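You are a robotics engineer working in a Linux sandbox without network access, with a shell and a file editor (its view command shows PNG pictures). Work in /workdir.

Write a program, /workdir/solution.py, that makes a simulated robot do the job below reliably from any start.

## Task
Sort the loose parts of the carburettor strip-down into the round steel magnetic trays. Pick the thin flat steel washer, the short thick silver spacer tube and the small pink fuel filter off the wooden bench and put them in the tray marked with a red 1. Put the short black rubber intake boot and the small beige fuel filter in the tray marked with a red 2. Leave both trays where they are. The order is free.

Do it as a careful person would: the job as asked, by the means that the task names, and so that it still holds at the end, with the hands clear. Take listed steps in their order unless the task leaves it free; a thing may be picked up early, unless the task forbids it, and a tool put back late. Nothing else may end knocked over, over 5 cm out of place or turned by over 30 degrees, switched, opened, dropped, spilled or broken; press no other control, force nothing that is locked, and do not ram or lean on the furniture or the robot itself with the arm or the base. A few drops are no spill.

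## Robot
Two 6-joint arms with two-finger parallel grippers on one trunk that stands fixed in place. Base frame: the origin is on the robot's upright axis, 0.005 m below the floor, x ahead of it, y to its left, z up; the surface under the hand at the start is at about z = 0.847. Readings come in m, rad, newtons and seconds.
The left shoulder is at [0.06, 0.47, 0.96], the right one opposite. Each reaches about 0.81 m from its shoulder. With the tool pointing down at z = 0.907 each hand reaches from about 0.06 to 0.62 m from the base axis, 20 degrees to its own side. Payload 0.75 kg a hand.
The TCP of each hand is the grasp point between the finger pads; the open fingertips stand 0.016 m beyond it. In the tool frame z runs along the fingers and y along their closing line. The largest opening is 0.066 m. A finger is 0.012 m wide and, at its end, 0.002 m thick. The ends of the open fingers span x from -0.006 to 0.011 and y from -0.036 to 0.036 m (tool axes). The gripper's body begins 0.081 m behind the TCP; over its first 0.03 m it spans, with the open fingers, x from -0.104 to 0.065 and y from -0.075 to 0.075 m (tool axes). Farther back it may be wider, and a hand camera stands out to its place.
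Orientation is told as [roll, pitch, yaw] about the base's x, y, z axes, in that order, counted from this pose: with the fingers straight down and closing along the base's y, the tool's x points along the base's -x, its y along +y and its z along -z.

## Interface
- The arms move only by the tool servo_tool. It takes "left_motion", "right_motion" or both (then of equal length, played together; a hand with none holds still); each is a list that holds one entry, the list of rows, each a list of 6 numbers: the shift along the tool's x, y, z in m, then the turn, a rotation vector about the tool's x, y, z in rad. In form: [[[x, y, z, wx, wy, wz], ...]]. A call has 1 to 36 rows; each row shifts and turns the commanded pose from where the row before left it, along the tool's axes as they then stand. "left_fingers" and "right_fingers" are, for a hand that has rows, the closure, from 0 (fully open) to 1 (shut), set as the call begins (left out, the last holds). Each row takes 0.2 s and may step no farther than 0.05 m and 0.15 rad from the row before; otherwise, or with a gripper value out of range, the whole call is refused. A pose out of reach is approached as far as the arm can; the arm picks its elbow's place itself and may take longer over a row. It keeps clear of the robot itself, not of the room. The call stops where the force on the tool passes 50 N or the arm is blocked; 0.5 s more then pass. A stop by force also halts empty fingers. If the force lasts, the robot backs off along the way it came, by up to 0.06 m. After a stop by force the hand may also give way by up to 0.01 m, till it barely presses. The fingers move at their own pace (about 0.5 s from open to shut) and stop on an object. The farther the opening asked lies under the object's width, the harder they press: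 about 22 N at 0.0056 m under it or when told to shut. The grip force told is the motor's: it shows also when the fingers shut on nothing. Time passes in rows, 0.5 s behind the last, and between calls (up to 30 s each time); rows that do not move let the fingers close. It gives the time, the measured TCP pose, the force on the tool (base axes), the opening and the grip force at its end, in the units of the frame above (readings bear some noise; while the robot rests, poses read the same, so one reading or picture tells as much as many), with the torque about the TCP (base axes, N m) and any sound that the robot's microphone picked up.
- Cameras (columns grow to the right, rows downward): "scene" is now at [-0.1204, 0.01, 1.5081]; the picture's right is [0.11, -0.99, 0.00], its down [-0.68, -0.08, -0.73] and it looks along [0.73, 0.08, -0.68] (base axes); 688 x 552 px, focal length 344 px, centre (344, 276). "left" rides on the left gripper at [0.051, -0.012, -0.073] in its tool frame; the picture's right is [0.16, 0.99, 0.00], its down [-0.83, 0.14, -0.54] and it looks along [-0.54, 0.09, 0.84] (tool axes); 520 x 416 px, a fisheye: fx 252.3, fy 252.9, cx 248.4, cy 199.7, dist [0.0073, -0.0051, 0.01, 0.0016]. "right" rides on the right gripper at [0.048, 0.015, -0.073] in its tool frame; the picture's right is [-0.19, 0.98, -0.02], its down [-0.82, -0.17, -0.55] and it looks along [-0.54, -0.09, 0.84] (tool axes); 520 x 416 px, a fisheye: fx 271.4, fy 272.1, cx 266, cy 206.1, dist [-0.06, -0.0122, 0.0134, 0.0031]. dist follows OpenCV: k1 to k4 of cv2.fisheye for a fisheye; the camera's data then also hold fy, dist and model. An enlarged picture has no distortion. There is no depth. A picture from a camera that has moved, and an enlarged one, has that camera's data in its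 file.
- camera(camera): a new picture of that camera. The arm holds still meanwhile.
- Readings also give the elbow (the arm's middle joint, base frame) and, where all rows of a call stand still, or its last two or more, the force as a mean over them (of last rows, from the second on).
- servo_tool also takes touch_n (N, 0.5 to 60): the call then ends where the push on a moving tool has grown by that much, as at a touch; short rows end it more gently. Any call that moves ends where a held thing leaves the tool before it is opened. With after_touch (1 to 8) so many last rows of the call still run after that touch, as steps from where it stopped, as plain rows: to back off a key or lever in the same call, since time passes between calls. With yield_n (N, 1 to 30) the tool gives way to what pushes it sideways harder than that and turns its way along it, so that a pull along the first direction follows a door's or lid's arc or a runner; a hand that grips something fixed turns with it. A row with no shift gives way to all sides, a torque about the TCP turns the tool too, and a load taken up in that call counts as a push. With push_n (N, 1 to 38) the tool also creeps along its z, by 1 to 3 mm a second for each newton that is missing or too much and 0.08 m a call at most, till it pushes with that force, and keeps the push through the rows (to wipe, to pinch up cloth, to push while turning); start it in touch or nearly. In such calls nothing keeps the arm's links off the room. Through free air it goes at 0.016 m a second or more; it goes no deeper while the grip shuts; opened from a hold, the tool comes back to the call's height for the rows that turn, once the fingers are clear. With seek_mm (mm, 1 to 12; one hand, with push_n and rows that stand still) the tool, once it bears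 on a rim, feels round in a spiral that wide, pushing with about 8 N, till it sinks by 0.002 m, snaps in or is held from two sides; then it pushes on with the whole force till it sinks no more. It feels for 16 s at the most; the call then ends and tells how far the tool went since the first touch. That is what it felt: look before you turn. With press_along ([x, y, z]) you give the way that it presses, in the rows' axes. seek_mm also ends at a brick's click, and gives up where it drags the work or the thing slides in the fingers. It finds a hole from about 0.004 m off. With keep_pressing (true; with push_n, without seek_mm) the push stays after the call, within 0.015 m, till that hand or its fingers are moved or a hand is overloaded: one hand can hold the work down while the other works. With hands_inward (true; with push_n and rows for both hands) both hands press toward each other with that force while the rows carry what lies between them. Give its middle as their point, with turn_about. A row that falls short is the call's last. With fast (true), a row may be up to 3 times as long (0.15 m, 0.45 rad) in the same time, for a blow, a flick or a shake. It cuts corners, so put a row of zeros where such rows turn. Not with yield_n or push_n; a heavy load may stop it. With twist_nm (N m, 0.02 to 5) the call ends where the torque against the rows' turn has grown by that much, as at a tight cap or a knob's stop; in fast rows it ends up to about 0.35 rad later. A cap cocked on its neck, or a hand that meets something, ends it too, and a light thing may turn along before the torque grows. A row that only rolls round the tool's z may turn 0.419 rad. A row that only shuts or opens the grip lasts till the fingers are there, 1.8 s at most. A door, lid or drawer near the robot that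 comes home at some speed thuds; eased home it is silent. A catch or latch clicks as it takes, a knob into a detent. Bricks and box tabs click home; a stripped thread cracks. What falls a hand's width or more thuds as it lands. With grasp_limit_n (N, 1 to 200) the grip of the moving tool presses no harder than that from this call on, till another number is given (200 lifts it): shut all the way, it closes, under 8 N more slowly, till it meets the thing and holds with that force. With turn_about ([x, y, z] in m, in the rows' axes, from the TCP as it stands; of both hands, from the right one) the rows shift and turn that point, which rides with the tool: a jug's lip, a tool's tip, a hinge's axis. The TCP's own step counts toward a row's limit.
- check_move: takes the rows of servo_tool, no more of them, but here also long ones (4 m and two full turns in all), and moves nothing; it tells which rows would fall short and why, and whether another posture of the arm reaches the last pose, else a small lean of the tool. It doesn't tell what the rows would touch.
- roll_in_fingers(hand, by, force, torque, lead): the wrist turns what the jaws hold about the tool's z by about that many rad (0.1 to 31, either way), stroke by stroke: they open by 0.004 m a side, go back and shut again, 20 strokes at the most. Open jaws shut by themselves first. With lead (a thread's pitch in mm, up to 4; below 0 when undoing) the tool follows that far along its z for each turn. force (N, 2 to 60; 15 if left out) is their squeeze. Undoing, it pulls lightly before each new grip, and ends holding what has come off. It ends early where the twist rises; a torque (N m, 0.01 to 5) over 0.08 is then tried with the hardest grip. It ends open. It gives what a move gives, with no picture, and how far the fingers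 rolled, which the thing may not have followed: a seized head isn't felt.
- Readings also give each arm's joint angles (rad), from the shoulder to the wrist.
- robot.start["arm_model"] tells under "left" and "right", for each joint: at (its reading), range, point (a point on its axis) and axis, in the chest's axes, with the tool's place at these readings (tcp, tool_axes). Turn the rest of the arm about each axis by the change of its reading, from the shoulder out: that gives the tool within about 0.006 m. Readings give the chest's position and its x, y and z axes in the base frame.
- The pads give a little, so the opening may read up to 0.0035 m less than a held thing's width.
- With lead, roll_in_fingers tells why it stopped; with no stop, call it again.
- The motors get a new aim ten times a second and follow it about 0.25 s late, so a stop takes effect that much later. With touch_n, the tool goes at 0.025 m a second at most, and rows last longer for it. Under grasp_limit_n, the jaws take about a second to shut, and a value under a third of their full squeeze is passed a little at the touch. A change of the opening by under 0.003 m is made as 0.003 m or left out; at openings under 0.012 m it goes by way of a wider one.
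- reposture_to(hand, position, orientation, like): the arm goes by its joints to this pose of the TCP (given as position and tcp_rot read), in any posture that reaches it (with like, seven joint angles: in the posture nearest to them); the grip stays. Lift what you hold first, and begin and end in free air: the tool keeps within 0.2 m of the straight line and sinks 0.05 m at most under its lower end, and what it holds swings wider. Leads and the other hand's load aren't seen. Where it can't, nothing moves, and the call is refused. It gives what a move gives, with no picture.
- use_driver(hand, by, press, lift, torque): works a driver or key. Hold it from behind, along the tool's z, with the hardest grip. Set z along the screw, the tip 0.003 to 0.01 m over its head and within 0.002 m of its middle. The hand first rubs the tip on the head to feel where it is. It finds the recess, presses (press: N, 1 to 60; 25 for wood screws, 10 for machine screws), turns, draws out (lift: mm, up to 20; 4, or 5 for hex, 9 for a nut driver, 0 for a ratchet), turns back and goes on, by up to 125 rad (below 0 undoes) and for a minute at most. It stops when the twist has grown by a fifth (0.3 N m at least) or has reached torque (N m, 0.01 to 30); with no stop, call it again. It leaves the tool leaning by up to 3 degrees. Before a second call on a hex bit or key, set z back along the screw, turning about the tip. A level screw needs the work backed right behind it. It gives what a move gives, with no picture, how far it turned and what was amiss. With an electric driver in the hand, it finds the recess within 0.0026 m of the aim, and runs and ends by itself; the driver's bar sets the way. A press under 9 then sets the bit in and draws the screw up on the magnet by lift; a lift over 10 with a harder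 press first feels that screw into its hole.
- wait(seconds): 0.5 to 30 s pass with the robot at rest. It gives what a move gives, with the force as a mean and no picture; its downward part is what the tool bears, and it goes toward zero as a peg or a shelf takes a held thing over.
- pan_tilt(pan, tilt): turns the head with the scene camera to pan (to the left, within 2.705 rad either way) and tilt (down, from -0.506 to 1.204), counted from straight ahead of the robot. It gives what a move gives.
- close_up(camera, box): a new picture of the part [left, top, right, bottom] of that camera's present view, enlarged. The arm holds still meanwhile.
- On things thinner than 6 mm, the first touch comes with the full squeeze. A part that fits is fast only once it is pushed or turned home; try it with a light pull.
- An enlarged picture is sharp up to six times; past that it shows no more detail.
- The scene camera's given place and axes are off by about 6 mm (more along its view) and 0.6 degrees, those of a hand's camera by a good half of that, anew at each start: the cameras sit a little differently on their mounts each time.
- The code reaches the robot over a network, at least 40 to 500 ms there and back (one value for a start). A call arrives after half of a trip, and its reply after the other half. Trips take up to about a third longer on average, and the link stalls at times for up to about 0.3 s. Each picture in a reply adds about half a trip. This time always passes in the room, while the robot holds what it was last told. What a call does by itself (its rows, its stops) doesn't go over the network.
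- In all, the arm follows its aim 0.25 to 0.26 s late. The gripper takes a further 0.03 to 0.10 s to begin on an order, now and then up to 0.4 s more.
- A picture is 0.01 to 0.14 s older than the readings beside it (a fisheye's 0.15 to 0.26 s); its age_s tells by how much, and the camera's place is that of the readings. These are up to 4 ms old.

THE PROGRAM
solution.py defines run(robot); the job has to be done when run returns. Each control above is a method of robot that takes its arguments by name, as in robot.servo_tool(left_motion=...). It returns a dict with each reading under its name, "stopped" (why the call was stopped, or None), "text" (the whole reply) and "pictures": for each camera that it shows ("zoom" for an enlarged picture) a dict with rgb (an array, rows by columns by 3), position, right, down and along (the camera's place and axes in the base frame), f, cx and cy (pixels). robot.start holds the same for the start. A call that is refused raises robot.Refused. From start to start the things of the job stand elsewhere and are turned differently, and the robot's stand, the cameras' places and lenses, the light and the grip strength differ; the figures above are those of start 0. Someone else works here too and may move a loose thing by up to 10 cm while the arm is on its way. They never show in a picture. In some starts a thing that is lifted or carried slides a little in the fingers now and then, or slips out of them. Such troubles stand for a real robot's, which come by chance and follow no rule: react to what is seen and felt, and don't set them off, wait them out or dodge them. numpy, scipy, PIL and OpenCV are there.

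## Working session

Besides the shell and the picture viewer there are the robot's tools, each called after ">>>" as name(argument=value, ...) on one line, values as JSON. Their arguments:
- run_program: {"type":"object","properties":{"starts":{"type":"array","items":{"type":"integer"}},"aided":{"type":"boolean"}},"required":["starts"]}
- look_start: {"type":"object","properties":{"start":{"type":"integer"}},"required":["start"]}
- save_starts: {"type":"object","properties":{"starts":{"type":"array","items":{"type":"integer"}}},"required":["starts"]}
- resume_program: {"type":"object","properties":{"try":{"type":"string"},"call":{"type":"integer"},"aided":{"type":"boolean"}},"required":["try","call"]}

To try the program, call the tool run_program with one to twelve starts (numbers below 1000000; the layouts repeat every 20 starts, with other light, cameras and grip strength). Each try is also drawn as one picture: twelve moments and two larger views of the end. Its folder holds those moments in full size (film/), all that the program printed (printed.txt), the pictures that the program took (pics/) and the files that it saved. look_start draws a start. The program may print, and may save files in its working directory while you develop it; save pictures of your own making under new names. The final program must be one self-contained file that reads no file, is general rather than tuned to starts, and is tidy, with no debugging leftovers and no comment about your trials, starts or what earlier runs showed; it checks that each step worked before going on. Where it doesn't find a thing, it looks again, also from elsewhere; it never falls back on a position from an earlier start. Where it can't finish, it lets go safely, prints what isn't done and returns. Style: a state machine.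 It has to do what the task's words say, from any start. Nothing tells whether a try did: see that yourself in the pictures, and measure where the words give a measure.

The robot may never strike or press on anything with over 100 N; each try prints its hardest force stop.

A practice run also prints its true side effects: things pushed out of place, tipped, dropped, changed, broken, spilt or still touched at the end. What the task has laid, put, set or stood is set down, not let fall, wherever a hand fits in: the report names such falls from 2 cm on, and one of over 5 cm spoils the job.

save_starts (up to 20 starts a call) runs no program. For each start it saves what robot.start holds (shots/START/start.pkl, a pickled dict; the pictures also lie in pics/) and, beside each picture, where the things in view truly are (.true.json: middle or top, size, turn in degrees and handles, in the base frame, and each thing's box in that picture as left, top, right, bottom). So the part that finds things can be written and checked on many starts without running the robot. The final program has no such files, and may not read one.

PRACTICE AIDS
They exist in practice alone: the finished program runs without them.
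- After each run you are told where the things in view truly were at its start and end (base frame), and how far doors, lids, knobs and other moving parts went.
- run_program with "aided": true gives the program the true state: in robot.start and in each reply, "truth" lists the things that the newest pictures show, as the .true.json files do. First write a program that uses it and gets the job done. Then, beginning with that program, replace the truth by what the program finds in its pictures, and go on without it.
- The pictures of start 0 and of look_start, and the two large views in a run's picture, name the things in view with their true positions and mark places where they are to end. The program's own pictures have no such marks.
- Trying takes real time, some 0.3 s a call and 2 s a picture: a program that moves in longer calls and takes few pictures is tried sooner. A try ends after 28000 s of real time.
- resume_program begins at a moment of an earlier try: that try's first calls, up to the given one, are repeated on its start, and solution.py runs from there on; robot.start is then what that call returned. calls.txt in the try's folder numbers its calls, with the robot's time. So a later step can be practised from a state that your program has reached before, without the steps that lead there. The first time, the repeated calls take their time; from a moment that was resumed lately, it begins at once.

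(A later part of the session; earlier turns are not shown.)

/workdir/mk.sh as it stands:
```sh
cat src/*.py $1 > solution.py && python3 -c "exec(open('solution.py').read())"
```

>>> run_program(starts=[49,50,55,57])

```text
start 49: the program ran to its end; ended at 136 s after 110 calls; force stops 0; side effects: none; picture: runs/031_start49/film.png
truly, at the start (base frame, m): steel washer middle [0.303, 0.151, 0.874], turned -4.0 degrees; magnetic tray 1 top [0.465, 0.07, 0.884], turned -85.0 degrees; intake boot middle [0.446, -0.067, 0.892], turned 28.0 degrees; magnetic tray 2 top [0.583, -0.046, 0.884], turned -85.0 degrees; spacer middle [0.483, 0.25, 0.885], turned -140.0 degrees; fuel filter middle [0.413, 0.294, 0.884], turned 112.0 degrees; fuel filter middle [0.431, -0.282, 0.884], turned 145.0 degrees; magnetic tray middle [0.465, 0.07, 0.891], turned -85.0 degrees; magnetic tray middle [0.583, -0.046, 0.889], turned -85.0 degrees; jet spanner middle [0.624, 0.224, 0.875], turned -20.0 degrees; brass brush middle [0.641, 0.128, 0.884], turned -10.0 degrees
truly, at the end (base frame, m): steel washer middle [0.44, 0.092, 0.885], turned 22.0 degrees; magnetic tray 1 top [0.465, 0.07, 0.884], turned -85.0 degrees; intake boot middle [0.446, -0.067, 0.892], turned 28.0 degrees; magnetic tray 2 top [0.583, -0.046, 0.884], turned -85.0 degrees; spacer middle [0.483, 0.25, 0.885], turned -140.0 degrees; fuel filter middle [0.413, 0.294, 0.884], turned 112.0 degrees; fuel filter middle [0.431, -0.282, 0.884], turned 145.0 degrees; magnetic tray middle [0.465, 0.07, 0.891], turned -85.0 degrees; magnetic tray middle [0.583, -0.046, 0.889], turned -85.0 degrees; jet spanner middle [0.624, 0.224, 0.875], turned -20.0 degrees; brass brush middle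 [0.641, 0.128, 0.884], turned -10.0 degrees; grease brush middle [0.737, 0.032, 0.877], turned 3.0 degrees; grease tin lid middle [0.715, -0.081, 0.903], turned -33.0 degrees; measuring jug middle [0.699, -0.545, 0.941], turned -94.0 degrees; grease tin middle [0.715, -0.081, 0.89], turned -33.0 degrees; flat screwdriver middle [0.814, 0.241, 0.886], turned -176.0 degrees
truly, parts that move: choke lever turns from 0 (shut) to 72 (open) degrees: -0 at the start, -0 to -0 on the way, -0 at the end; throttle lever turns from 0 (shut) to 55 (open) degrees: -0 at the start, -0 to -0 on the way, -0 at the end; fourth drain screw turns from 0 (shut) to 360 (open) degrees: 0 at the start, 0 to 0 on the way, 0 at the end; third drain screw turns from 0 (shut) to 360 (open) degrees: 0 at the start, 0 to 0 on the way, 0 at the end
grasp washe -> CHOOSE; grasp washe -> CHOOSE; stop 124.0 stopped in row 6 (left hand): the held thing left the tool; the commanded p [-2.4, 1.6, -1.2]

start 50: the program ran to its end; ended at 421 s after 391 calls; force stops 0; side effects: tray was pushed out of place; picture: runs/031_start50/film.png
truly, at the start (base frame, m): steel washer middle [0.506, 0.109, 0.87], turned 125.0 degrees; magnetic tray 1 top [0.333, -0.057, 0.88], turned -42.0 degrees; intake boot middle [0.276, -0.209, 0.888], turned -149.0 degrees; magnetic tray 2 top [0.466, -0.246, 0.88], turned -90.0 degrees; spacer middle [0.445, 0.156, 0.881], turned -174.0 degrees; fuel filter middle [0.456, 0.225, 0.88], turned -128.0 degrees; fuel filter middle [0.577, -0.245, 0.88], turned 141.0 degrees; float bowl middle [0.5, 0.686, 0.886], turned -80.0 degrees; choke lever middle [0.539, 0.592, 0.94], turned to -0.0 degrees (shut 0.0, open 72.0); magnetic tray middle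 [0.333, -0.057, 0.887], turned -42.0 degrees; top cover middle [0.59, 0.702, 0.969], turned -80.0 degrees; float bowl middle [0.513, 0.615, 0.886], turned -80.0 degrees; throttle lever middle [0.587, 0.588, 0.967], turned to -0.0 degrees (shut 0.0, open 55.0); top cover middle [0.603, 0.631, 0.969], turned -80.0 degrees; carburettor bank middle [0.568, 0.588, 0.922], turned -80.0 degrees; float bowl middle [0.526, 0.543, 0.886], turned -80.0 degrees
truly, at the end (base frame, m): steel washer middle [0.268, -0.141, 0.881], turned 125.0 degrees; magnetic tray 1 top [0.28, -0.121, 0.88], turned -29.0 degrees; intake boot middle [0.275, -0.211, 0.888], turned -147.0 degrees; magnetic tray 2 top [0.466, -0.246, 0.88], turned -90.0 degrees; spacer middle [0.445, 0.156, 0.881], turned -174.0 degrees; fuel filter middle [0.456, 0.225, 0.88], turned -128.0 degrees; fuel filter middle [0.577, -0.245, 0.88], turned 141.0 degrees; magnetic tray middle [0.28, -0.121, 0.887], turned -29.0 degrees; choke lever middle [0.539, 0.592, 0.94], turned to -0.0 degrees (shut 0.0, open 72.0); throttle lever middle [0.587, 0.588, 0.967], turned to -0.0 degrees (shut 0.0, open 55.0); float bowl middle [0.513, 0.615, 0.886], turned -80.0 degrees; carburettor bank middle [0.568, 0.588, 0.922], turned -80.0 degrees; float bowl middle [0.526, 0.543, 0.886], turned -80.0 degrees; float bowl middle [0.5, 0.686, 0.886], turned -80.0 degrees; top cover middle [0.603, 0.631, 0.969], turned -80.0 degrees; top cover middle [0.616, 0.56, 0.969], turned -80.0 degrees
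truly, parts that move: choke lever turns from 0 (shut) to 72 (open) degrees: -0 at the start, -0 to -0 on the way, -0 at the end; throttle lever turns from 0 (shut) to 55 (open) degrees: -0 at the start, -0 to -0 on the way, -0 at the end; third drain screw turns from 0 (shut) to 360 (open) degrees: 0 at the start, 0 to 0 on the way, 0 at the end
tray missed 1; check washe -> SURVEY

start 55: the program ran to its end; ended at 120 s after 107 calls; force stops 0; side effects: none; picture: runs/031_start55/film.png
truly, at the start (base frame, m): steel washer middle [0.42, 0.188, 0.939], turned -105.0 degrees; magnetic tray 1 top [0.452, 0.041, 0.951], turned -17.0 degrees; intake boot middle [0.541, -0.215, 0.959], turned 25.0 degrees; magnetic tray 2 top [0.671, -0.06, 0.951], turned -84.0 degrees; spacer middle [0.442, 0.371, 0.951], turned 160.0 degrees; fuel filter middle [0.595, 0.263, 0.95], turned 103.0 degrees; fuel filter middle [0.661, -0.303, 0.95], turned 145.0 degrees; magnetic tray middle [0.452, 0.041, 0.958], turned -17.0 degrees
truly, at the end (base frame, m): steel washer middle [0.44, 0.057, 0.952], turned -115.0 degrees; magnetic tray 1 top [0.453, 0.042, 0.951], turned -18.0 degrees; intake boot middle [0.541, -0.215, 0.959], turned 25.0 degrees; magnetic tray 2 top [0.671, -0.06, 0.951], turned -84.0 degrees; spacer middle [0.442, 0.371, 0.951], turned 160.0 degrees; fuel filter middle [0.595, 0.263, 0.95], turned 103.0 degrees; fuel filter middle [0.661, -0.303, 0.95], turned 145.0 degrees; magnetic tray middle [0.453, 0.042, 0.958], turned -18.0 degrees; magnetic tray middle [0.671, -0.06, 0.956], turned -84.0 degrees; jet spanner middle [0.744, 0.199, 0.941], turned -43.0 degrees; brass brush middle [0.764, 0.102, 0.95], turned 19.0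 degrees
truly, parts that move: choke lever turns from 0 (shut) to 72 (open) degrees: -0 at the start, -0 to -0 on the way, -0 at the end; throttle lever turns from 0 (shut) to 55 (open) degrees: -0 at the start, -0 to -0 on the way, -0 at the end; third drain screw turns from 0 (shut) to 360 (open) degrees: 0 at the start, 0 to 0 on the way, 0 at the end; fourth drain screw turns from 0 (shut) to 360 (open) degrees: 0 at the start, 0 to 0 on the way, 0 at the end

start 57: the program ran to its end; ended at 142 s after 115 calls; force stops 0; side effects: none; picture: runs/031_start57/film.png
truly, at the start (base frame, m): magnetic tray 1 top [0.41, -0.03, 0.879], turned 138.0 degrees; intake boot middle [0.532, -0.287, 0.886], turned 157.0 degrees; magnetic tray 2 top [0.696, -0.181, 0.879], turned -6.0 degrees; spacer middle [0.53, 0.107, 0.88], turned 115.0 degrees; fuel filter middle [0.598, 0.205, 0.879], turned 88.0 degrees; fuel filter middle [0.493, -0.186, 0.879], turned 88.0 degrees; magnetic tray middle [0.41, -0.03, 0.886], turned 138.0 degrees; float bowl middle [0.577, 0.705, 0.885], turned -77.0 degrees; float bowl middle [0.593, 0.634, 0.885], turned -77.0 degrees; choke lever middle [0.62, 0.614, 0.939], turned to -0.0 degrees (shut 0.0, open 72.0); top cover middle [0.666, 0.725, 0.968], turned -77.0 degrees; carburettor bank middle [0.649, 0.61, 0.92], turned -77.0 degrees; float bowl middle [0.609, 0.564, 0.885], turned -77.0 degrees; throttle lever middle [0.667, 0.612, 0.965], turned to -0.0 degrees (shut 0.0, open 55.0); top cover middle [0.682, 0.655, 0.968], turned -77.0 degrees; top cover middle [0.698, 0.585, 0.968], turned -77.0 degrees
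truly, at the end (base frame, m): steel washer middle [0.4, -0.013, 0.88], turned 147.0 degrees; magnetic tray 1 top [0.411, -0.028, 0.879], turned 138.0 degrees; intake boot middle [0.532, -0.287, 0.886], turned 157.0 degrees; magnetic tray 2 top [0.696, -0.181, 0.879], turned -6.0 degrees; spacer middle [0.53, 0.107, 0.88], turned 115.0 degrees; fuel filter middle [0.598, 0.205, 0.879], turned 88.0 degrees; fuel filter middle [0.493, -0.186, 0.879], turned 88.0 degrees; magnetic tray middle [0.411, -0.028, 0.886], turned 138.0 degrees; jet spanner middle [0.665, 0.112, 0.87], turned -10.0 degrees; brass brush middle [0.696, 0.027, 0.879], turned -16.0 degrees
truly, parts that move: choke lever turns from 0 (shut) to 72 (open) degrees: -0 at the start, -0 to -0 on the way, -0 at the end; throttle lever turns from 0 (shut) to 55 (open) degrees: -0 at the start, -0 to -0 on the way, -0 at the end; second drain screw turns from 0 (shut) to 360 (open) degrees: -0 at the start, -0 to -0 on the way, -0 at the end; first drain screw turns from 0 (shut) to 360 (open) degrees: 0 at the start, 0 to 0 on the way, 0 at the end; fourth drain screw turns from 0 (shut) to 360 (open) degrees: 0 at the start, 0 to 0 on the way, 0 at the end
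grasp washe -> CHOOSE
```

```bash
cd /workdir && sed 's/  */ /g; s/\[ /[/g' runs/031_start49/log.txt | cut -c1-190 | head -130
```

```text
== survey -> MEASURE 
 cal left [1.7 3.2 0.3] 0.92
== measure -> CHOOSE z0.845 s1.03 1234 wash0.82@0.330,0.156 pink0.69@0.446,0.308 spac0.71@0.521,0.261 beig0.77@0.465,-0.303 boot0.73@0.478,-0.077
== choose -> APPROACH l washer p5 tw0 r0.399 w18+8 c1.2
 travel True [1.4 -0. 5.6][0.2 -0.7 -0. ] lag[1.4 -0. 5.6] F[2.7, -1.2, 6.9]
 loc [1.3 -2.8 -11.9][-0. 0.3 -1.7] wrist [-0.5 -3.7 -11.8]
 confirm 0 washer True 0.79 [-0.4 -0.6]
== approach -> GRASP l washer p5 tw0 r0.399 w18+8 c1.2
 travel True [-2. -1.3 1. ][0.2 -0.5 -0.1] lag[-2. -1.3 1. ] F[-10.4, 12.5, -4.5]
 t45.0 tip[77.9 356.7 36.2] aim[76.6 358.4 45.6] roll0.2 pit-5.4 w33.9 g0.1 F[2.8 -0.5 7.4] {'opening': np.float64(0.0342651461343141)}
 t46.0 tip[74.5 357. 29.9] aim[72.7 358.6 39.8] roll0.2 pit-5.0 w33.9 g0.0 F[4.5 -1. 6.8] {'opening': np.float64(0.0342651461343141)}
 settle True [0.6 0.1 -0.6][-0.2 0. 0.1] lag[2.8 -1.8 6.2] F[1.9, -4.2, 6.8]
 loc [2.4 1.1 -2.8][-0.2 -0. -0.2] wrist [1.9 -1.4 -2.8]
 confirm 1 washer True 0.76 [0.7 -0.7]
 t48.5 tip[76.5 357.2 12.5] aim[75.3 358.1 18.4] roll-0.4 pit-5.0 w33.9 g0.1 F[5.4 -1.2 16. ] {}
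 t49.5 tip[74.9 357.7 12.7] aim[74. 357.6 14.3] roll0.1 pit-5.5 w33.9 g0.2 F[-4.3 2. 21.5] {}
 lower 49.5 [-0.4 0.8 4.3][-0.1 -0.5 0.2] lag[1.9 -0.1 14.5] F[-1.0, 4.6, 21.5]
 t51.7 tip[73.4 357.8 12.8] aim[73.6 357.7 14.3] roll0.2 pit-5.0 w33.9 g0.1 F[-9.2 -0.3 13. ] {'push_n': 3}
 bear [-0.9 0.1 0.1][-0.2 0.4 -0.7] lag[0.9 0.1 14.5] F[-5.8, 7.2, 13.0] roll0.2
 t53.1 tip[73.4 357.8 12.8] aim[73.6 357.7 14.4] roll0.2 pit-5.0 w33.9 g0.0 F[-9.6 1. 13.4] {'opening': np.float64(0.0342651461343141)}
 rise False True lag [-0.6 0. -8.2]
== grasp -> CHOOSE opening 0.0339
!! grasp washe -> CHOOSE
== choose -> APPROACH l washer p5 tw-0 r0.400 w18+8 c1.2
 travel True [-0.6 1.1 -13.7][-0.1 2.2 -0.3] lag[-0.6 1.1 -13.7] F[10.7, -13.8, 1.2]
 loc [-2.2 -1. 2.5][-0. -0. 0.2] wrist [-2.3 1.1 2.5]
 confirm 2 washer True 0.77 [-1.2 0.4]
== approach -> GRASP l washer p5 tw-0 r0.399 w18+8 c1.2
 travel True [-4.2 -1. -5.7][0. 1.2 -0.1] lag[-4.2 -1. -5.7] F[-9.3, 11.6, -1.8]
 t62.9 tip[77.8 356.5 37.2] aim[79.4 357.5 52.3] roll0.1 pit-5.8 w33.9 g0.1 F[3.6 0.7 6.9] {'opening': np.float64(0.034461977227770335)}
 t63.9 tip[74.9 356. 30. ] aim[76.1 357.3 45.6] roll-0.0 pit-5.1 w33.9 g0.0 F[1.5 -1.5 5.2] {'opening': np.float64(0.034461977227770335)}
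 settle True [0.6 -0.2 -0.4][0. -0.2 0.1] lag[-0.2 -1.2 0.6] F[-0.3, -2.1, 5.2]
 loc [2. 1.3 -2.8][-0.1 0.1 -0.2] wrist [2.3 -1.2 -2.8]
 confirm 3 washer True 0.75 [0.6 0.2]
 t66.4 tip[74.8 357.4 12.4] aim[76. 357.9 24. ] roll-0.0 pit-4.9 w33.6 g0.1 F[6.9 0.1 19. ] {}
 t67.5 tip[74.7 357.3 12.4] aim[75.8 357.2 20. ] roll-0.0 pit-5.1 w33.6 g0.0 F[2.5 -0.2 23.2] {}
 lower 67.5 [0. 0.6 3.9][0. -0.2 0.1] lag[-0.1 0.1 8.5] F[1.3, -2.1, 23.2]
 t69.7 tip[74.6 357.3 12.4] aim[76. 357.2 20. ] roll-0.1 pit-5.0 w33.9 g0.1 F[2.4 0.3 14.8] {'push_n': 4}
 bear [-0.2 0.1 0. ][0. 0.1 -0.2] lag[-0.3 0.2 8.5] F[1.7, -1.7, 14.8] roll-0.1
 rescale 0.89 z0.874 wash@0.313,0.150 pink@0.417,0.287 spac@0.483,0.245 beig@0.434,-0.257 boot@0.445,-0.056
 t71.1 tip[68.9 340.8 -1.4] aim[70.2 340.7 6.3] roll-0.1 pit-5.0 w33.9 g0.1 F[2.1 0.5 15.5] {'opening': np.float64(0.034461977227770335)}
 t73.3 tip[64. 341.3 68.7] aim[69.5 340.9 100. ] roll0.3 pit-2.6 w33.9 g0.1 F[-0.9 1.3 -9.3] {}
 rise False True lag [-1.6 2.6 -14.7]
== grasp -> CHOOSE opening 0.0339
!! grasp washe -> CHOOSE
== choose -> APPROACH l washer p5 tw-0 r0.393 w16+8 c0.6
 travel True [-0.5 -0. -11.8][-0.2 2.3 0. ] lag[-0.5 -0. -11.8] F[10.7, -14.4, 2.0]
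 loc [6.9 1.3 -1.8][0.2 -0.1 0.3] wrist [5.5 -4. -1.8]
 confirm 4 washer True 0.77 [-0.2 0.7]
== approach -> GRASP l washer p5 tw-0 r0.392 w17+8 c0.5
 travel True [-5.5 0.6 -5.9][-0. 1.2 0.1] lag[-5.5 0.6 -5.9] F[-8.9, 11.8, -2.9]
 t80.4 tip[72.2 341.4 35.6] aim[73.6 341. 52.5] roll0.0 pit-5.7 w33.9 g0.1 F[2.4 1.4 6.6] {'opening': np.float64(0.033260546380722615)}
 t81.5 tip[67.9 341.4 29.8] aim[68.7 341. 47.3] roll0.0 pit-5.2 w33.9 g0.0 F[3. 0.2 6.1] {'opening': np.float64(0.033260546380722615)}
 settle True [0.8 -0. -0.6][-0. -0.2 -0. ] lag[0.2 0.4 -1.3] F[1.9, -2.3, 6.1]
 loc [-1.6 0.6 2.7][-0. 0. -0.2] wrist [-0.6 1.4 2.7]
 confirm 5 washer True 0.77 [0.1 -0.4]
 t84.4 tip[67.3 341.7 5.5] aim[68.5 340.8 21.9] roll-0.0 pit-5.0 w33.9 g0.2 F[3.8 0.6 7.1] {}
 lower 84.4 [-0.4 0.5 1.1][0. 0. -0.2] lag[-0.1 0.9 -0.2] F[2.8, -2.7, 7.1]
 t86.6 tip[67.6 341.7 -0.6] aim[68.6 340.8 21.9] roll-0.0 pit-5.0 w33.9 g0.0 F[-2.9 1.7 6.8] {'push_n': 5}
 t88.8 tip[67.6 341.7 -0.6] aim[68.6 340.8 15.8] roll-0.0 pit-5.0 w33.9 g0.0 F[-0.7 1.2 11.4] {'push_n': 5}
 bear [0.3 0. -6.1][0. 0. 0.] lag[0.2 0.9 -0.2] F[0.5, 1.3, 11.4] roll-0.0
 t91.9 tip[66.2 339.7 -0.9] aim[67.1 341.1 15.8] roll-0.2 pit-5.0 w15.4 g12.5 F[-1. -1.3 5.7] {'opening': 0, 'grasp_limit_n': 14}
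 holding True 91.9 0.0154 12.5
== grasp -> CARRY opening 0.0154
 t93.5 tip[60.7 340.1 28.2] aim[67.4 341.1 62.9] roll-0.1 pit-2.5 w15.4 g11.8 F[-0.8 -0.6 -10.2] {}
 t94.5 tip[62.2 340.3 47.1] aim[67.6 341. 81.1] roll-0.1 pit-2.6 w15.4 g12.4 F[-1.3 -1. -11. ] {}
 t95.5 tip[64.3 340.3 49. ] aim[69.2 341.9 80.4] roll-0.1 pit-2.9 w15.4 g12.3 F[-4.4 -0.4 -8.4] {}
 t96.5 tip[65.8 341.5 49.6] aim[72. 342.5 77.7] roll-0.1 pit-3.0 w15.4 g12.6 F[-7.8 -1.2 -4.3] {}
 t97.5 tip[68.4 342.2 49.7] aim[74.3 343.2 74.4] roll-0.1 pit-3.5 w15.4 g12.6 F[-7.1 -0.9 -1.3] {}
 t98.5 tip[70.4 342.3 49.7] aim[76. 344.1 71. ] roll-0.1 pit-4.0 w15.4 g12.4 F[-11.9 -1. -0.8] {}
 t99.6 tip[72.9 342.8 47.7] aim[77.9 344.9 67.6] roll-0.1 pit-4.3 w15.4 g12.7 F[-9.7 -0.4 0.8] {}
 t100.6 tip[75.7 344.3 43.9] aim[82. 346.4 66.2] roll0.1 pit-4.3 w15.4 g12.5 F[-14.1 -1.2 -0.2] {}
 t101.6 tip[85.4 347.1 46.8] aim[90.9 348.1 68.6] roll-0.2 pit-5.0 w15.4 g12.2 F[-15.5 -1.2 -3.5] {}
 t102.6 tip[93.6 349.8 45.9] aim[99.5 351. 68.1] roll-0.1 pit-5.2 w15.4 g12.2 F[-16. 0.1 -1.7] {}
 t103.6 tip[107.8 353.3 46.1] aim[111.3 354.4 68.5] roll-0.1 pit-5.6 w15.4 g11.7 F[-16.2 -0.4 -3.4] {}
 t104.6 tip[121.8 357.7 45.9] aim[124.7 358.7 68.7] roll0.1 pit-6.1 w15.4 g12.5 F[-17.8 -0.4 -4. ] {}
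 t105.6 tip[138.9 362.5 45.7] aim[142. 363. 69.1] roll0.0 pit-6.5 w15.4 g11.7 F[-17.1 -1.1 -3.2] {}
 t106.7 tip[157.3 367.4 46.1] aim[160.5 368.3 69.7] roll0.0 pit-7.3 w15.4 g12.2 F[-18. -1.5 -3.6] {}
 t107.7 tip[177.4 372.6 46.9] aim[180.8 374.5 69.8] roll0.1 pit-7.9 w15.4 g11.9 F[-18.9 -0.7 -4.8] {}
 t108.7 tip[202.6 379.1 46. ] aim[205.6 380.2 69.2] roll-0.0 pit-8.7 w15.4 g11.5 F[-19.6 -1.1 -4.5] {}
 t109.7 tip[222.7 384. 45.6] aim[225.9 386.3 69.5] roll0.1 pit-9.2 w15.4 g11.8 F[-20.9 -0.6 -4.2] {}
 glide True 18 lift [0 0 0 0 0 0 0 0 0 0 0 0 0 0 0 0 0 0] first [-18.2 0.7] err [3 3 3 3 1 -2 1 0 0 0 -1 0 1 0 -1]
 loc [-6.1 -1.3 -0.5][0.1 -0.4 0.4] wrist [-6. 4.6 -0.7]
 t112.1 tip[217.3 382.5 45.9] aim[219.7 384.8 70.2] roll0.0 pit-9.6 w15.4 g11.7 F[-21.6 -1.2 -3.5] {}
 t113.1 tip[218.9 382.9 46.7] aim[222.1 384.5 70.6] roll0.0 pit-9.5 w15.4 g11.9 F[-21.4 -1. -3.9] {}
 t114.1 tip[223.3 383.3 46.5] aim[225.8 384.5 70.1] roll0.0 pit-9.4 w15.4 g12.0 F[-21.2 -1.7 -4.1] {}
 t115.1 tip[228.9 383.5 46.7] aim[231.3 384.6 69.9] roll0.0 pit-9.5 w15.4 g12.0 F[-21.6 0.2 -5.8] {}
 t116.1 tip[235.8 383.7 46.3] aim[238.3 384.7 69.4] roll-0.0 pit-10.0 w15.4 g12.3 F[-22.5 -1.5 -4.8] {}
 t117.2 tip[244.5 384.4 44.7] aim[247.1 385. 69.4] roll0.1 pit-9.9 w15.4 g12.2 F[-23.6 -0.7 -4.8] {}
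 t118.2 tip[252.8 384.4 45.7] aim[255.5 385.5 70.9] roll0.1 pit-9.9 w15.4 g11.9 F[-24.3 -1.5 -4.5] {}
 glide True 6 lift [0 0 0 0 0 0] first [-0.4] err [0 0 0 0 -2 -1]
== carry -> RELEASE l washer p10 tw-0 r0.510 w17+3 c0.3 opening 0.0154
 t119.2 tip[254.7 384.4 44. ] aim[255. 384.3 64.6] roll0.1 pit-10.3 w15.4 g12.7 F[-0.1 0.3 5.1] {}
 t120.2 tip[253.3 383.9 40.4] aim[252.8 383.1 60. ] roll-0.1 pit-10.0 w15.4 g12.2 F[5.2 -0.3 6.1] {}
 settle True [0.9 0.7 1. ][0.1 -0.1 -0.3] lag[0.1 0.8 -3.4] F[3.4, -3.9, 6.1]
 holding True 120.2 0.0154 12.2
 t122.3 tip[250.7 384. 15.6] aim[252. 382.4 34.9] roll-0.1 pit-10.2 w15.4 g12.2 F[5.2 0.2 6.5] {}
 lower 122.3 [-1.7 0.8 0.2][0.1 -0.2 -0.3] lag[-1.6 1.6 -3.2] F[3.8, -3.6, 6.5]
 text 124.0 stopped in row 6 (left hand): the held thing left the tool; the commanded pose is now the measured one
!! stop 124.0 stopped in row 6 (left hand): the held thing left the tool; the commanded p [-2.4, 1.6, -1.2]
 t124.0 tip[250.3 383.5 11.7] aim[249.9 383.5 27.9] roll0.0 pit-10.3 w0.0 g25.7 F[-2.8 -0.6 -1.2] {'push_n': 2}
 t126.2 tip[253.5 383.4 11.2] aim[250.2 383.3 24. ] roll-0.1 pit-11.3 w0.0 g25.3 F[6.5 0. 9.3] {'push_n': 2}
 bear [3.3 -1.3 -4.4][-0. -1.1 -0.1] lag[2.6 0. 3.9] F[4.6, -4.6, 9.3] roll-0.1
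 t127.8 tip[255. 384. 11.4] aim[251.1 382.7 23.5] roll-0.1 pit-11.4 w22.9 g0.0 F[12.2 -0. 8.7] {'opening': np.float64(0.023260546380722613)}
 t129.9 tip[251. 384.3 61. ] aim[251.1 382.7 100. ] roll-0.0 pit-8.7 w22.9 g0.0 F[-2.5 -0.6 -8.9] {}
 rise False True lag [-0.3 2.2 -20.5]
== release -> CHECK 
 confirm 6 washer True 0.71 [-11.5 7.8]
== check -> CHOOSE 0.71 moved 7 off 32
== finish -> DONE 
```

```bash
cd /workdir && sed 's/  */ /g; s/\[ /[/g' runs/031_start50/log.txt | grep -v '^ t[0-9]' | cut -c1-1200 | head -70
```

```text
== survey -> MEASURE 
 cal right [-2.2 1.8 -0.7] 0.98
== measure -> CHOOSE z0.866 s0.98 1234 wash0.74@0.516,0.112 pink0.74@0.465,0.228 spac0.72@0.455,0.159 beig0.64@0.582,-0.244 boot0.77@0.282,-0.207
== choose -> APPROACH l washer p0 tw-60 r0.581 w18+4 c17.5
 travel True [-0.9 -0.8 -4. ][-0.2 1.2 0.1] lag[0.7 -0.8 -4. ] F[-24.3, 17.2, -6.4]
 cal left [5. -4.5 -6.9] 1.0
 loc [3. 11.5 -1. ][1.2 1. 0.2] wrist [12.7 3.3 -1.2]
 confirm 0 washer True 0.86 [-0.6 -0.3]
== approach -> GRASP l washer p0 tw-60 r0.581 w17+4 c12.9
 travel True [-10.5 2.8 -28. ][2. 2.9 -0. ] lag[-2. 2.6 -28. ] F[28.8, -22.6, 4.7]
 settle True [1.2 -1.1 -0.4][0.1 -0.3 0.1] lag[-0.8 1.5 -28.3] F[30.3, -25.4, 3.1]
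 loc [0.8 -0.1 -0.4][0.1 0.2 0.1] wrist [0.7 -1.4 -0.4]
 confirm 1 washer True 0.84 [0.2 -0.2]
 lower 52.5 [-2.4 0.1 0.7][0.2 -0.1 0.2] lag[-3.2 1.6 -27.7] F[22.3, -18.5, -0.3]
 bear [3. 1.1 -7. ][-0.4 -1.6 -0.3] lag[-0.2 2.7 -27.7] F[3.4, -1.5, 16.0] roll0.2
 rescale 0.987 z0.869 wash@0.507,0.105 pink@0.457,0.220 spac@0.447,0.152 beig@0.572,-0.246 boot@0.277,-0.209
 holding True 61.5 0.0154 13.7
== grasp -> CARRY opening 0.0154
 glide True 31 lift [0 0 0 0 0 0 0 0 0 0 0 0 0 0 0 0 0 0 0 0 0 0 0 0 0 0 0 0 0 0 0] first [-17.3 -17.4 -13.1 -13.1 -13.1 -13.1 -13.1 -13.1 -13.1 -13.1 -13.1 -13.1 -13.1 -13.1 -13.1 -13.1 -13.1 -13.1 -13.1 -13.1 -13.1 -13.1 -13.1 -13.1 -13.1 -13.1 -13.1 -13. -13. -13. -13. -13. -13. -13. -13. -13. -13. -13. -13. -13. -13. -13. -13. -13. -13. -13. -13. -13. -13. -13. -13. -13. -13. -13. -13. -13. -13. -13. -13. -13. -13. -13. -13. -12.9 -12.9 -12.9 -12.9 -12.9 -12.9 -12.9 -12.9 -12.9 -12.9 -12.9 -12.9 -12.9 -12.9 -12.9 -12.9 -12.9 -12.9 -12.9 -12.9 -12.9 -12.9 -12.9 -12.9 -12.9 -12.9 -12.9 -12.9 -12.9 -12.9 -12.9 -12.9 -12.9 -12.9 -12.9 -12.8 -12.8 -12.8 -12.8 -12.8 -12.8 -12.8 -12.8 -12.8 -12.8 -12.8 -12.8 -12.8 -12.8 -12.8 -12.8 -12.8 -12.8 -12.8 -12.8 -12.8 -12.8 -12.8 -12.8 -12.8 -12.8 -12.8 -12.8 -12.8 -12.8 -12.8 -12.8 -12.8 -12.8 -12.8] err [0]
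 loc [1.3 0.6 -0.1][-0.2 -0.1 0.1] wrist [0.9 0.3 -0.1]
 glide True 32 lift [0 0 0 0 0 0 0 0 0 0 0 0 0 0 0 0 0 0 0 0 0 0 0 0 0 0 0 0 0 0 0 0] first [-12.8 -12.8 -12.8 -12.8 -12.8 -12.8 -12.8 -12.8 -12.8 -12.8 -12.8 -12.8 -12.8 -12.8 -12.8 -12.8 -12.8 -12.8 -12.8 -12.8 -12.8 -12.8 -12.8 -12.8 -12.8 -12.8 -12.8 -12.8 -12.8 -12.8 -12.8 -12.8 -12.8 -12.8 -12.8 -12.7 -12.7 -12.7 -12.7 -12.7 -12.7 -12.7 -12.7 -12.7 -12.7 -12.7 -12.7 -12.7 -12.7 -12.7 -12.7 -12.7 -12.7 -12.7 -12.7 -12.7 -12.7 -12.7 -12.7 -12.7 -12.7 -12.7 -12.7 -12.7 -12.7 -12.7 -12.7 -12.7 -12.7 -12.7 -12.8 -12.8 -12.8 -12.8 -12.8 -12.8 -12.8 -12.8 -12.8 -12.8 -12.8 -12.8 -12.8 -12.8 -12.8 -12.8 -12.8 -12.8 -12.8 -12.8 -12.8 -12.8 -12.8 -12.8 -12.8 -12.8 -12.8 -12.8 -12.8 -12.8 -12.8 -12.8 -12.8 -12.8 -12.8 -12.7 -12.7 -12.7 -12.7 -12.7 -12.7 -12.7 -12.7 -12.7 -12.7 -12.7 -12.7 -12.7 -12.7 -12.7 -12.7 -12.7 -12.7 -12.7 -12.7 -12.7 -12.7 -12.7 -12.7 -12.7 -12.7 -12.7 -12.7 -12.7 -12.7 -12.7 -12.7] err [0]
== carry -> RELEASE l washer p10 tw0 r0.545 w17+3 c1.4 opening 0.0154
 settle True [1.5 -1.1 -10.7][0.1 -0.4 0.2] lag[-3. 0.3 -60.7] F[-1.6, 1.9, -5.7]
 holding True 333.8 0.0154 13.8
 lower 336.7 [-1.3 4.2 -2.4][-0.2 -0.3 -0.3] lag[-2.8 8.5 -49.7] F[2.2, 1.1, 0.7]
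 bear [0.8 0. -3.4][-0.1 -0.5 -0. ] lag[-1.9 8.6 -49.7] F[7.3, -8.7, 8.0] roll0.3
 rise False True lag [0.5 2.8 -26.3]
== release -> CHECK 
!! tray missed 1
== check -> SURVEY 0.00 moved 0 off 18
!! check washe -> SURVEY
 confirm scene pink filter True 0.76 [-0.3 0. ]
 confirm scene spacer True 0.72 [-0.1 0. ]
 confirm scene beige filter True 0.66 [-0.1 -0.3]
 confirm scene boot True 0.72 [-0.7 -4. ]
== survey -> CHOOSE z0.869 s0.97 1234 wash0.81@0.327,-0.043 pink0.76@0.457,0.220 spac0.72@0.447,0.152 beig0.66@0.572,-0.246 boot0.72@0.276,-0.213
== choose -> APPROACH r washer p0 tw-0 r0.506 w17+8 c0.6
 travel True [-2.3 1.1 2.1][-0.1 0. -0. ] lag[-2.3 1.1 2.1] F[-8.5, -15.8, -2.1]
 loc [-4.2 0.4 -0.2][0. 0.8 1. ] wrist [-1.1 -0.8 -0.2]
 confirm 2 washer True 0.89 [0.1 0.2]
== approach -> GRASP r washer p0 tw0 r0.506 w17+8 c0.6
 travel True [-1.4 1.5 1.9][-0.1 -0. 0. ] lag[-1.4 1.5 1.9] F[-3.9, -6.1, 0.4]
 settle True [1.5 -0.3 1.2][0.2 -0.3 0. ] lag[2. 2.4 5.7] F[2.0, 2.9, 5.4]
 loc [0.2 -0.7 0.5][0.1 0.1 0.3] wrist [0.7 0.1 0.5]
 confirm 3 washer True 0.88 [-0.1 -0. ]
 lower 372.5 [-0.4 -1.2 1.4][0.3 0.3 0.4] lag[1.6 1.1 7.1] F[1.9, 2.1, 7.0]
 bear [0.5 -0. -6.9][-0.1 -0.1 0. ] lag[2.1 1.1 7.1] F[0.1, 1.1, 7.7] roll-0.1
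 holding True 379.5 0.0154 13.4
== grasp -> CARRY opening 0.0154
 glide True 19 lift [0 0 0 0 0 0 0 0 0 0 0 0 0 0 0 0 0 0 0] first [-23.6 0.3] err [4 0 0 0 -1 1 2 1 0 0 1 0 1]
 loc [0.5 2.7 -0.8][0.2 0.1 0.4] wrist [-2.5 2.4 -0.8]
 glide True 5 lift [0 0 0 0 0] first [0.4] err [0 2 6 3 2 -2 0 1]
== carry -> RELEASE r washer p0 tw0 r0.389 w17+3 c0.0 opening 0.0154
 settle True [-0.8 -0.6 -1.2][0.1 0. 0. ] lag[-3.1 1.1 3.4] F[-6.7, -11.7, -1.2]
 holding True 405.2 0.0154 13.9
 lower 408.1 [-0.7 0.1 -2.1][-0.1 0.3 -0. ] lag[1.2 1. 5.9] F[0.6, 1.0, 5.0]
 bear [1.5 -0.2 -4. ][0. -0.5 -0.1] lag[2.7 0.8 5.9] F[3.8, 6.6, 10.3] roll0.1
 rise False True lag [-1.7 -1.4 -11.7]
== release -> CHECK 
 confirm 4 washer True 0.80 [-2. -4.6]
== check -> CHOOSE 0.80 moved 2 off 23
== finish -> DONE 
```

```bash
cd /workdir
python3 - <<'EOF'
L=[l.split() for l in open('runs/030_start49/calls.txt')]
s='';t0=0
for l in L[31:330]:
    t=float(l[1]); k={'servo_tool':'s','close_up':'C','camera':'K','reposture_to':'R'}[l[3]]
    s+=(f'{t-t0:.1f} ' if k=='s' else k+(f'({l[0]})\n' if k=='R' else ''));t0=t
print(s)
EOF
ls runs/030_start49/pics | grep png | tr '\n' ' ' | cut -c1-1500; ls shots/109 shots/109/pics; ls runs | tr '\n' ' ' | cut -c1-3000
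```

```text
36.5 2.8 CC1.7 1.6 1.0 CC1.7 1.2 2.2 1.4 2.2 R(46)
1.7 CC2.0 1.6 1.0 CC1.8 1.0 2.3 1.4 2.2 R(60)
1.7 CC1.8 1.7 1.0 CC2.2 2.2 2.2 2.6 1.9 1.8 1.6 R(76)
2.1 0.8 5.1 1.8 KCCCCCCCCCC1.9 1.3 KC4.2 2.4 2.6 CC1.8 1.9 1.0 CC2.2 1.0 2.2 2.2 2.8 1.3 2.0 R(113)
1.8 0.8 5.1 1.8 KCCCCCCCCCC1.9 1.2 KC4.2 2.4 2.6 CC1.8 1.6 1.5 CC2.2 2.2 2.2 2.8 1.9 1.9 1.6 R(150)
1.8 0.8 5.1 1.9 KCCCCCCCCCC1.9 1.3 KC3.9 2.4 2.7 CC1.7 2.0 1.0 CC2.3 2.3 2.1 2.9 1.9 1.8 1.6 R(187)
1.9 0.8 5.1 1.8 KCCCCCCCCCC1.9 1.2 KC4.1 2.6 2.6 CC1.8 1.6 1.0 CC2.1 1.0 2.2 2.2 2.8 1.8 1.8 1.6 R(225)
1.8 0.8 5.2 1.8 KCCCCCCCCCC1.9 1.2 KC3.9 2.4 2.6 CC1.8 1.8 1.5 1.0 1.0 1.0 CC2.3 1.4 2.2 2.2 2.8 1.9 1.8 1.6 R(266)
2.2 0.8 5.1 1.9 KCCCCCCCCCC1.9 1.3 KC4.2 2.4 2.7 CC1.8 1.6 1.1 CC2.2 1.0 2.2 2.2 2.8 1.9 1.8 1.7 R(304)
1.8 0.8 5.1 1.8 KCCCCCCCCCC1.9 1.2 KC4.4 2.4 2.6 CC1.8 1.8 
000_left.png 000_right.png 000_scene.png 005_scene.png 006_zoom.png 007_zoom.png 008_zoom.png 009_zoom.png 010_zoom.png 011_zoom.png 012_zoom.png 013_zoom.png 014_zoom.png 015_zoom.png 016_zoom.png 017_zoom.png 018_zoom.png 019_zoom.png 020_zoom.png 021_zoom.png 022_zoom.png 023_zoom.png 027_scene.png 028_zoom.png 029_zoom.png 034_zoom.png 035_zoom.png 039_zoom.png 040_zoom.png 045_zoom.png 046_zoom.png 056_zoom.png 057_zoom.png 062_zoom.png 063_zoom.png 073_zoom.png 074_zoom.png 079_zoom.png 080_zoom.png 097_scene.png 098_zoom.png 099_zoom.png 100_zoom.png 101_zoom.png 102_zoom.png 103_zoom.png 104_zoom.png 105_zoom.png 106_zoom.png 107_zoom.png 110_scene.png 111_zoom.png 116_zoom.png 117_zoom.png 122_zoom.png 123_zoom.png 139_scene.png 140_zoom.png 141_zoom.png 142_zoom.png 143_zoom.png 144_zoom.png 145_zoom.png 146_zoom.png 147_zoom.png 148_zoom.png 149_zoom.png 152_scene.png 153_zoom.png 158_zoom.png 159_zoom.png 163_zoom.png 164_zoom.png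 180_scene.png 181_zoom.png 182_zoom.png 183_zoom.png 184_zoom.png 185_zoom.png 186_zoom.png 187_zoom.png 188_zoom.png 189_zoom.png 190_zoom.png 193_scene.png 194_zoom.png 198_zoom.png 199_zoom.png 204_zoom.png 205_zoom.png 220_scene.png 221_zoom.png 222_zoom.png 223_zoom.png 224_zoom.png 225_zoom.png 226_zoom.png 227_zoom.png 228_zoom.png 229_zoom.png 230_zoom.png 233_scene.png 234_zoom.png 238_zoom.png 239_zoom.png 244_zoom.png 245_zoom.png 260_scene.png 261_zoom.png 262_zoom.png 263_zoom.png 264_zoom.png 265_zoom.png 266_zoom.png 267_z
shots/109:
pics
start.pkl

shots/109/pics:
000_left.json
000_left.png
000_left.true.json
000_right.json
000_right.png
000_right.true.json
000_scene.json
000_scene.png
000_scene.true.json
002_start0 003_start0 004_start13 004_start2 005_start1 005_start11 005_start12 005_start13 005_start16 005_start17 005_start2 005_start4 005_start5 005_start6 005_start7 005_start9 006_start0 006_start3 007_start0 007_start10 007_start14 007_start8 008_start0 009_start0 009_start1 009_start2 009_start3 010_start1 011_start1 011_start4 011_start5 011_start6 012_start10 012_start11 012_start12 012_start13 012_start7 012_start8 012_start9 013_start10 013_start11 013_start12 013_start5 013_start9 014_start12 015_start12 016_start12 017_start0 017_start10 017_start11 017_start12 017_start4 018_start14 018_start16 018_start18 019_start14 019_start16 019_start18 020_start15 020_start17 020_start19 020_start25 020_start27 020_start31 020_start32 020_start36 022_start10 022_start19 022_start27 023_start12 023_start13 023_start17 023_start27 024_start10 024_start12 024_start13 025_start12 026_start41 026_start42 026_start43 026_start44 026_start45 026_start46 027_start10 029_start3 029_start7 030_start47 030_start48 030_start49 030_start50 030_start51 030_start52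 030_start53 030_start54 030_start55 030_start56 030_start57 030_start58 031_start49 031_start50 031_start55 031_start57 
```

```bash
cd /workdir && cat > exp7.py <<'EOF'

np.set_printoptions(precision=1,suppress=True,linewidth=2000)
def run(robot):
    r=robot.start
    def show(r): print(r['t'],r['left_position'],r['left_tcp_rot'],r['left_force'],r['left_grip_width'],r['left_grip_force'],r['stopped'])
    show(r)
    def pic():
        p=robot.camera(camera='left')['pictures']['left']
        robot.close_up(camera='left',box=[int(p['cx']-90),int(p['cy']-90),int(p['cx']+90),int(p['cy']+90)])
    pic()
    show(robot.servo_tool(left_motion=[[[0]*6]*6],left_fingers=1.0,grasp_limit_n=14))
    pic()
    for k in range(8):
        r=robot.servo_tool(left_motion=[[[0.0004,0,-0.005,0,0,0]]]); show(r)
        if k in (2,4): pic()
        if r['left_grip_width']<0.005: break
    pic()
EOF
sh mk.sh exp7.py
```

```text
(no output)
```

>>> resume_program(try="030_start49", call=71)

```text
start 49: the program ran to its end; ended at 96 s after 13 calls; force stops 0; side effects: the hand isn't clear of washer; picture: runs/032_start49/film.png
truly, at the start (base frame, m): steel washer middle [0.303, 0.151, 0.874], turned -4.0 degrees; magnetic tray 1 top [0.465, 0.07, 0.884], turned -85.0 degrees; intake boot middle [0.446, -0.067, 0.892], turned 28.0 degrees; magnetic tray 2 top [0.583, -0.046, 0.884], turned -85.0 degrees; spacer middle [0.483, 0.25, 0.885], turned -140.0 degrees; fuel filter middle [0.413, 0.294, 0.884], turned 112.0 degrees; fuel filter middle [0.431, -0.282, 0.884], turned 145.0 degrees; magnetic tray middle [0.465, 0.07, 0.891], turned -85.0 degrees; magnetic tray middle [0.583, -0.046, 0.889], turned -85.0 degrees; jet spanner middle [0.624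, 0.224, 0.875], turned -20.0 degrees; brass brush middle [0.641, 0.128, 0.884], turned -10.0 degrees
truly, at the end (base frame, m): steel washer middle [0.301, 0.153, 0.874], turned 16.0 degrees; magnetic tray 1 top [0.465, 0.07, 0.884], turned -85.0 degrees; intake boot middle [0.446, -0.067, 0.892], turned 28.0 degrees; magnetic tray 2 top [0.583, -0.046, 0.884], turned -85.0 degrees; spacer middle [0.483, 0.25, 0.885], turned -140.0 degrees; fuel filter middle [0.413, 0.294, 0.884], turned 112.0 degrees; fuel filter middle [0.431, -0.282, 0.884], turned 145.0 degrees; magnetic tray middle [0.465, 0.07, 0.891], turned -85.0 degrees; jet spanner middle [0.624, 0.224, 0.875], turned -20.0 degrees; magnetic tray middle [0.583, -0.046, 0.889], turned -85.0 degrees; brass brush middle [0.641, 0.128, 0.884], turned -10.0 degrees; measuring jug middle [0.699, -0.545, 0.941], turned -94.0 degrees
truly, parts that move: choke lever turns from 0 (shut) to 72 (open) degrees: -0 at the start, -0 to -0 on the way, -0 at the end; throttle lever turns from 0 (shut) to 55 (open) degrees: -0 at the start, -0 to -0 on the way, -0 at the end
87.9 [0.3098, 0.1516, 0.8888] [0.054, -0.07, -0.934] [-1.7, 1.6, 10.2] 0.0319 0.1 None
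90.8 [0.3083, 0.1502, 0.8888] [0.051, -0.07, -0.935] [0.3, -1.4, 7.4] 0.0157 12.9 None
91.9 [0.3074, 0.1519, 0.8887] [0.051, -0.061, -0.934] [-1.3, -0.4, 2.3] 0.0157 12.7 None
92.7 [0.3061, 0.1537, 0.8884] [0.052, -0.049, -0.934] [0.2, -0.2, -2.7] 0.0157 13.1 None
93.5 [0.3042, 0.1564, 0.8885] [0.052, -0.035, -0.934] [0.2, 1.0, -8.0] 0.0157 13.1 None
95.3 [0.305, 0.1555, 0.8985] [0.052, -0.045, -0.932] [2.3, -3.0, 0.4] 0.0009 0.1 stopped in row 1 (left hand): the held thing left the tool; the commanded pose is now the measured one
```

```bash
cd /workdir && ls runs/032_start49/pics | grep png | tail -12; python3 - <<'EOF'
import glob,cv2,numpy as np
f=sorted(glob.glob('runs/032_start49/pics/*zoom.png'))[-4:]
f+=['runs/030_start49/pics/034_zoom.png','runs/030_start49/pics/080_zoom.png']
im=[cv2.resize(cv2.imread(x),(520,520)) for x in f]
cv2.imwrite('v/a.png',np.vstack([np.hstack(im[:3]),np.hstack(im[3:])]))
EOF
```

```text
086_left.png
087_zoom.png
090_left.png
091_zoom.png
095_left.png
096_zoom.png
098_left.png
099_zoom.png
```

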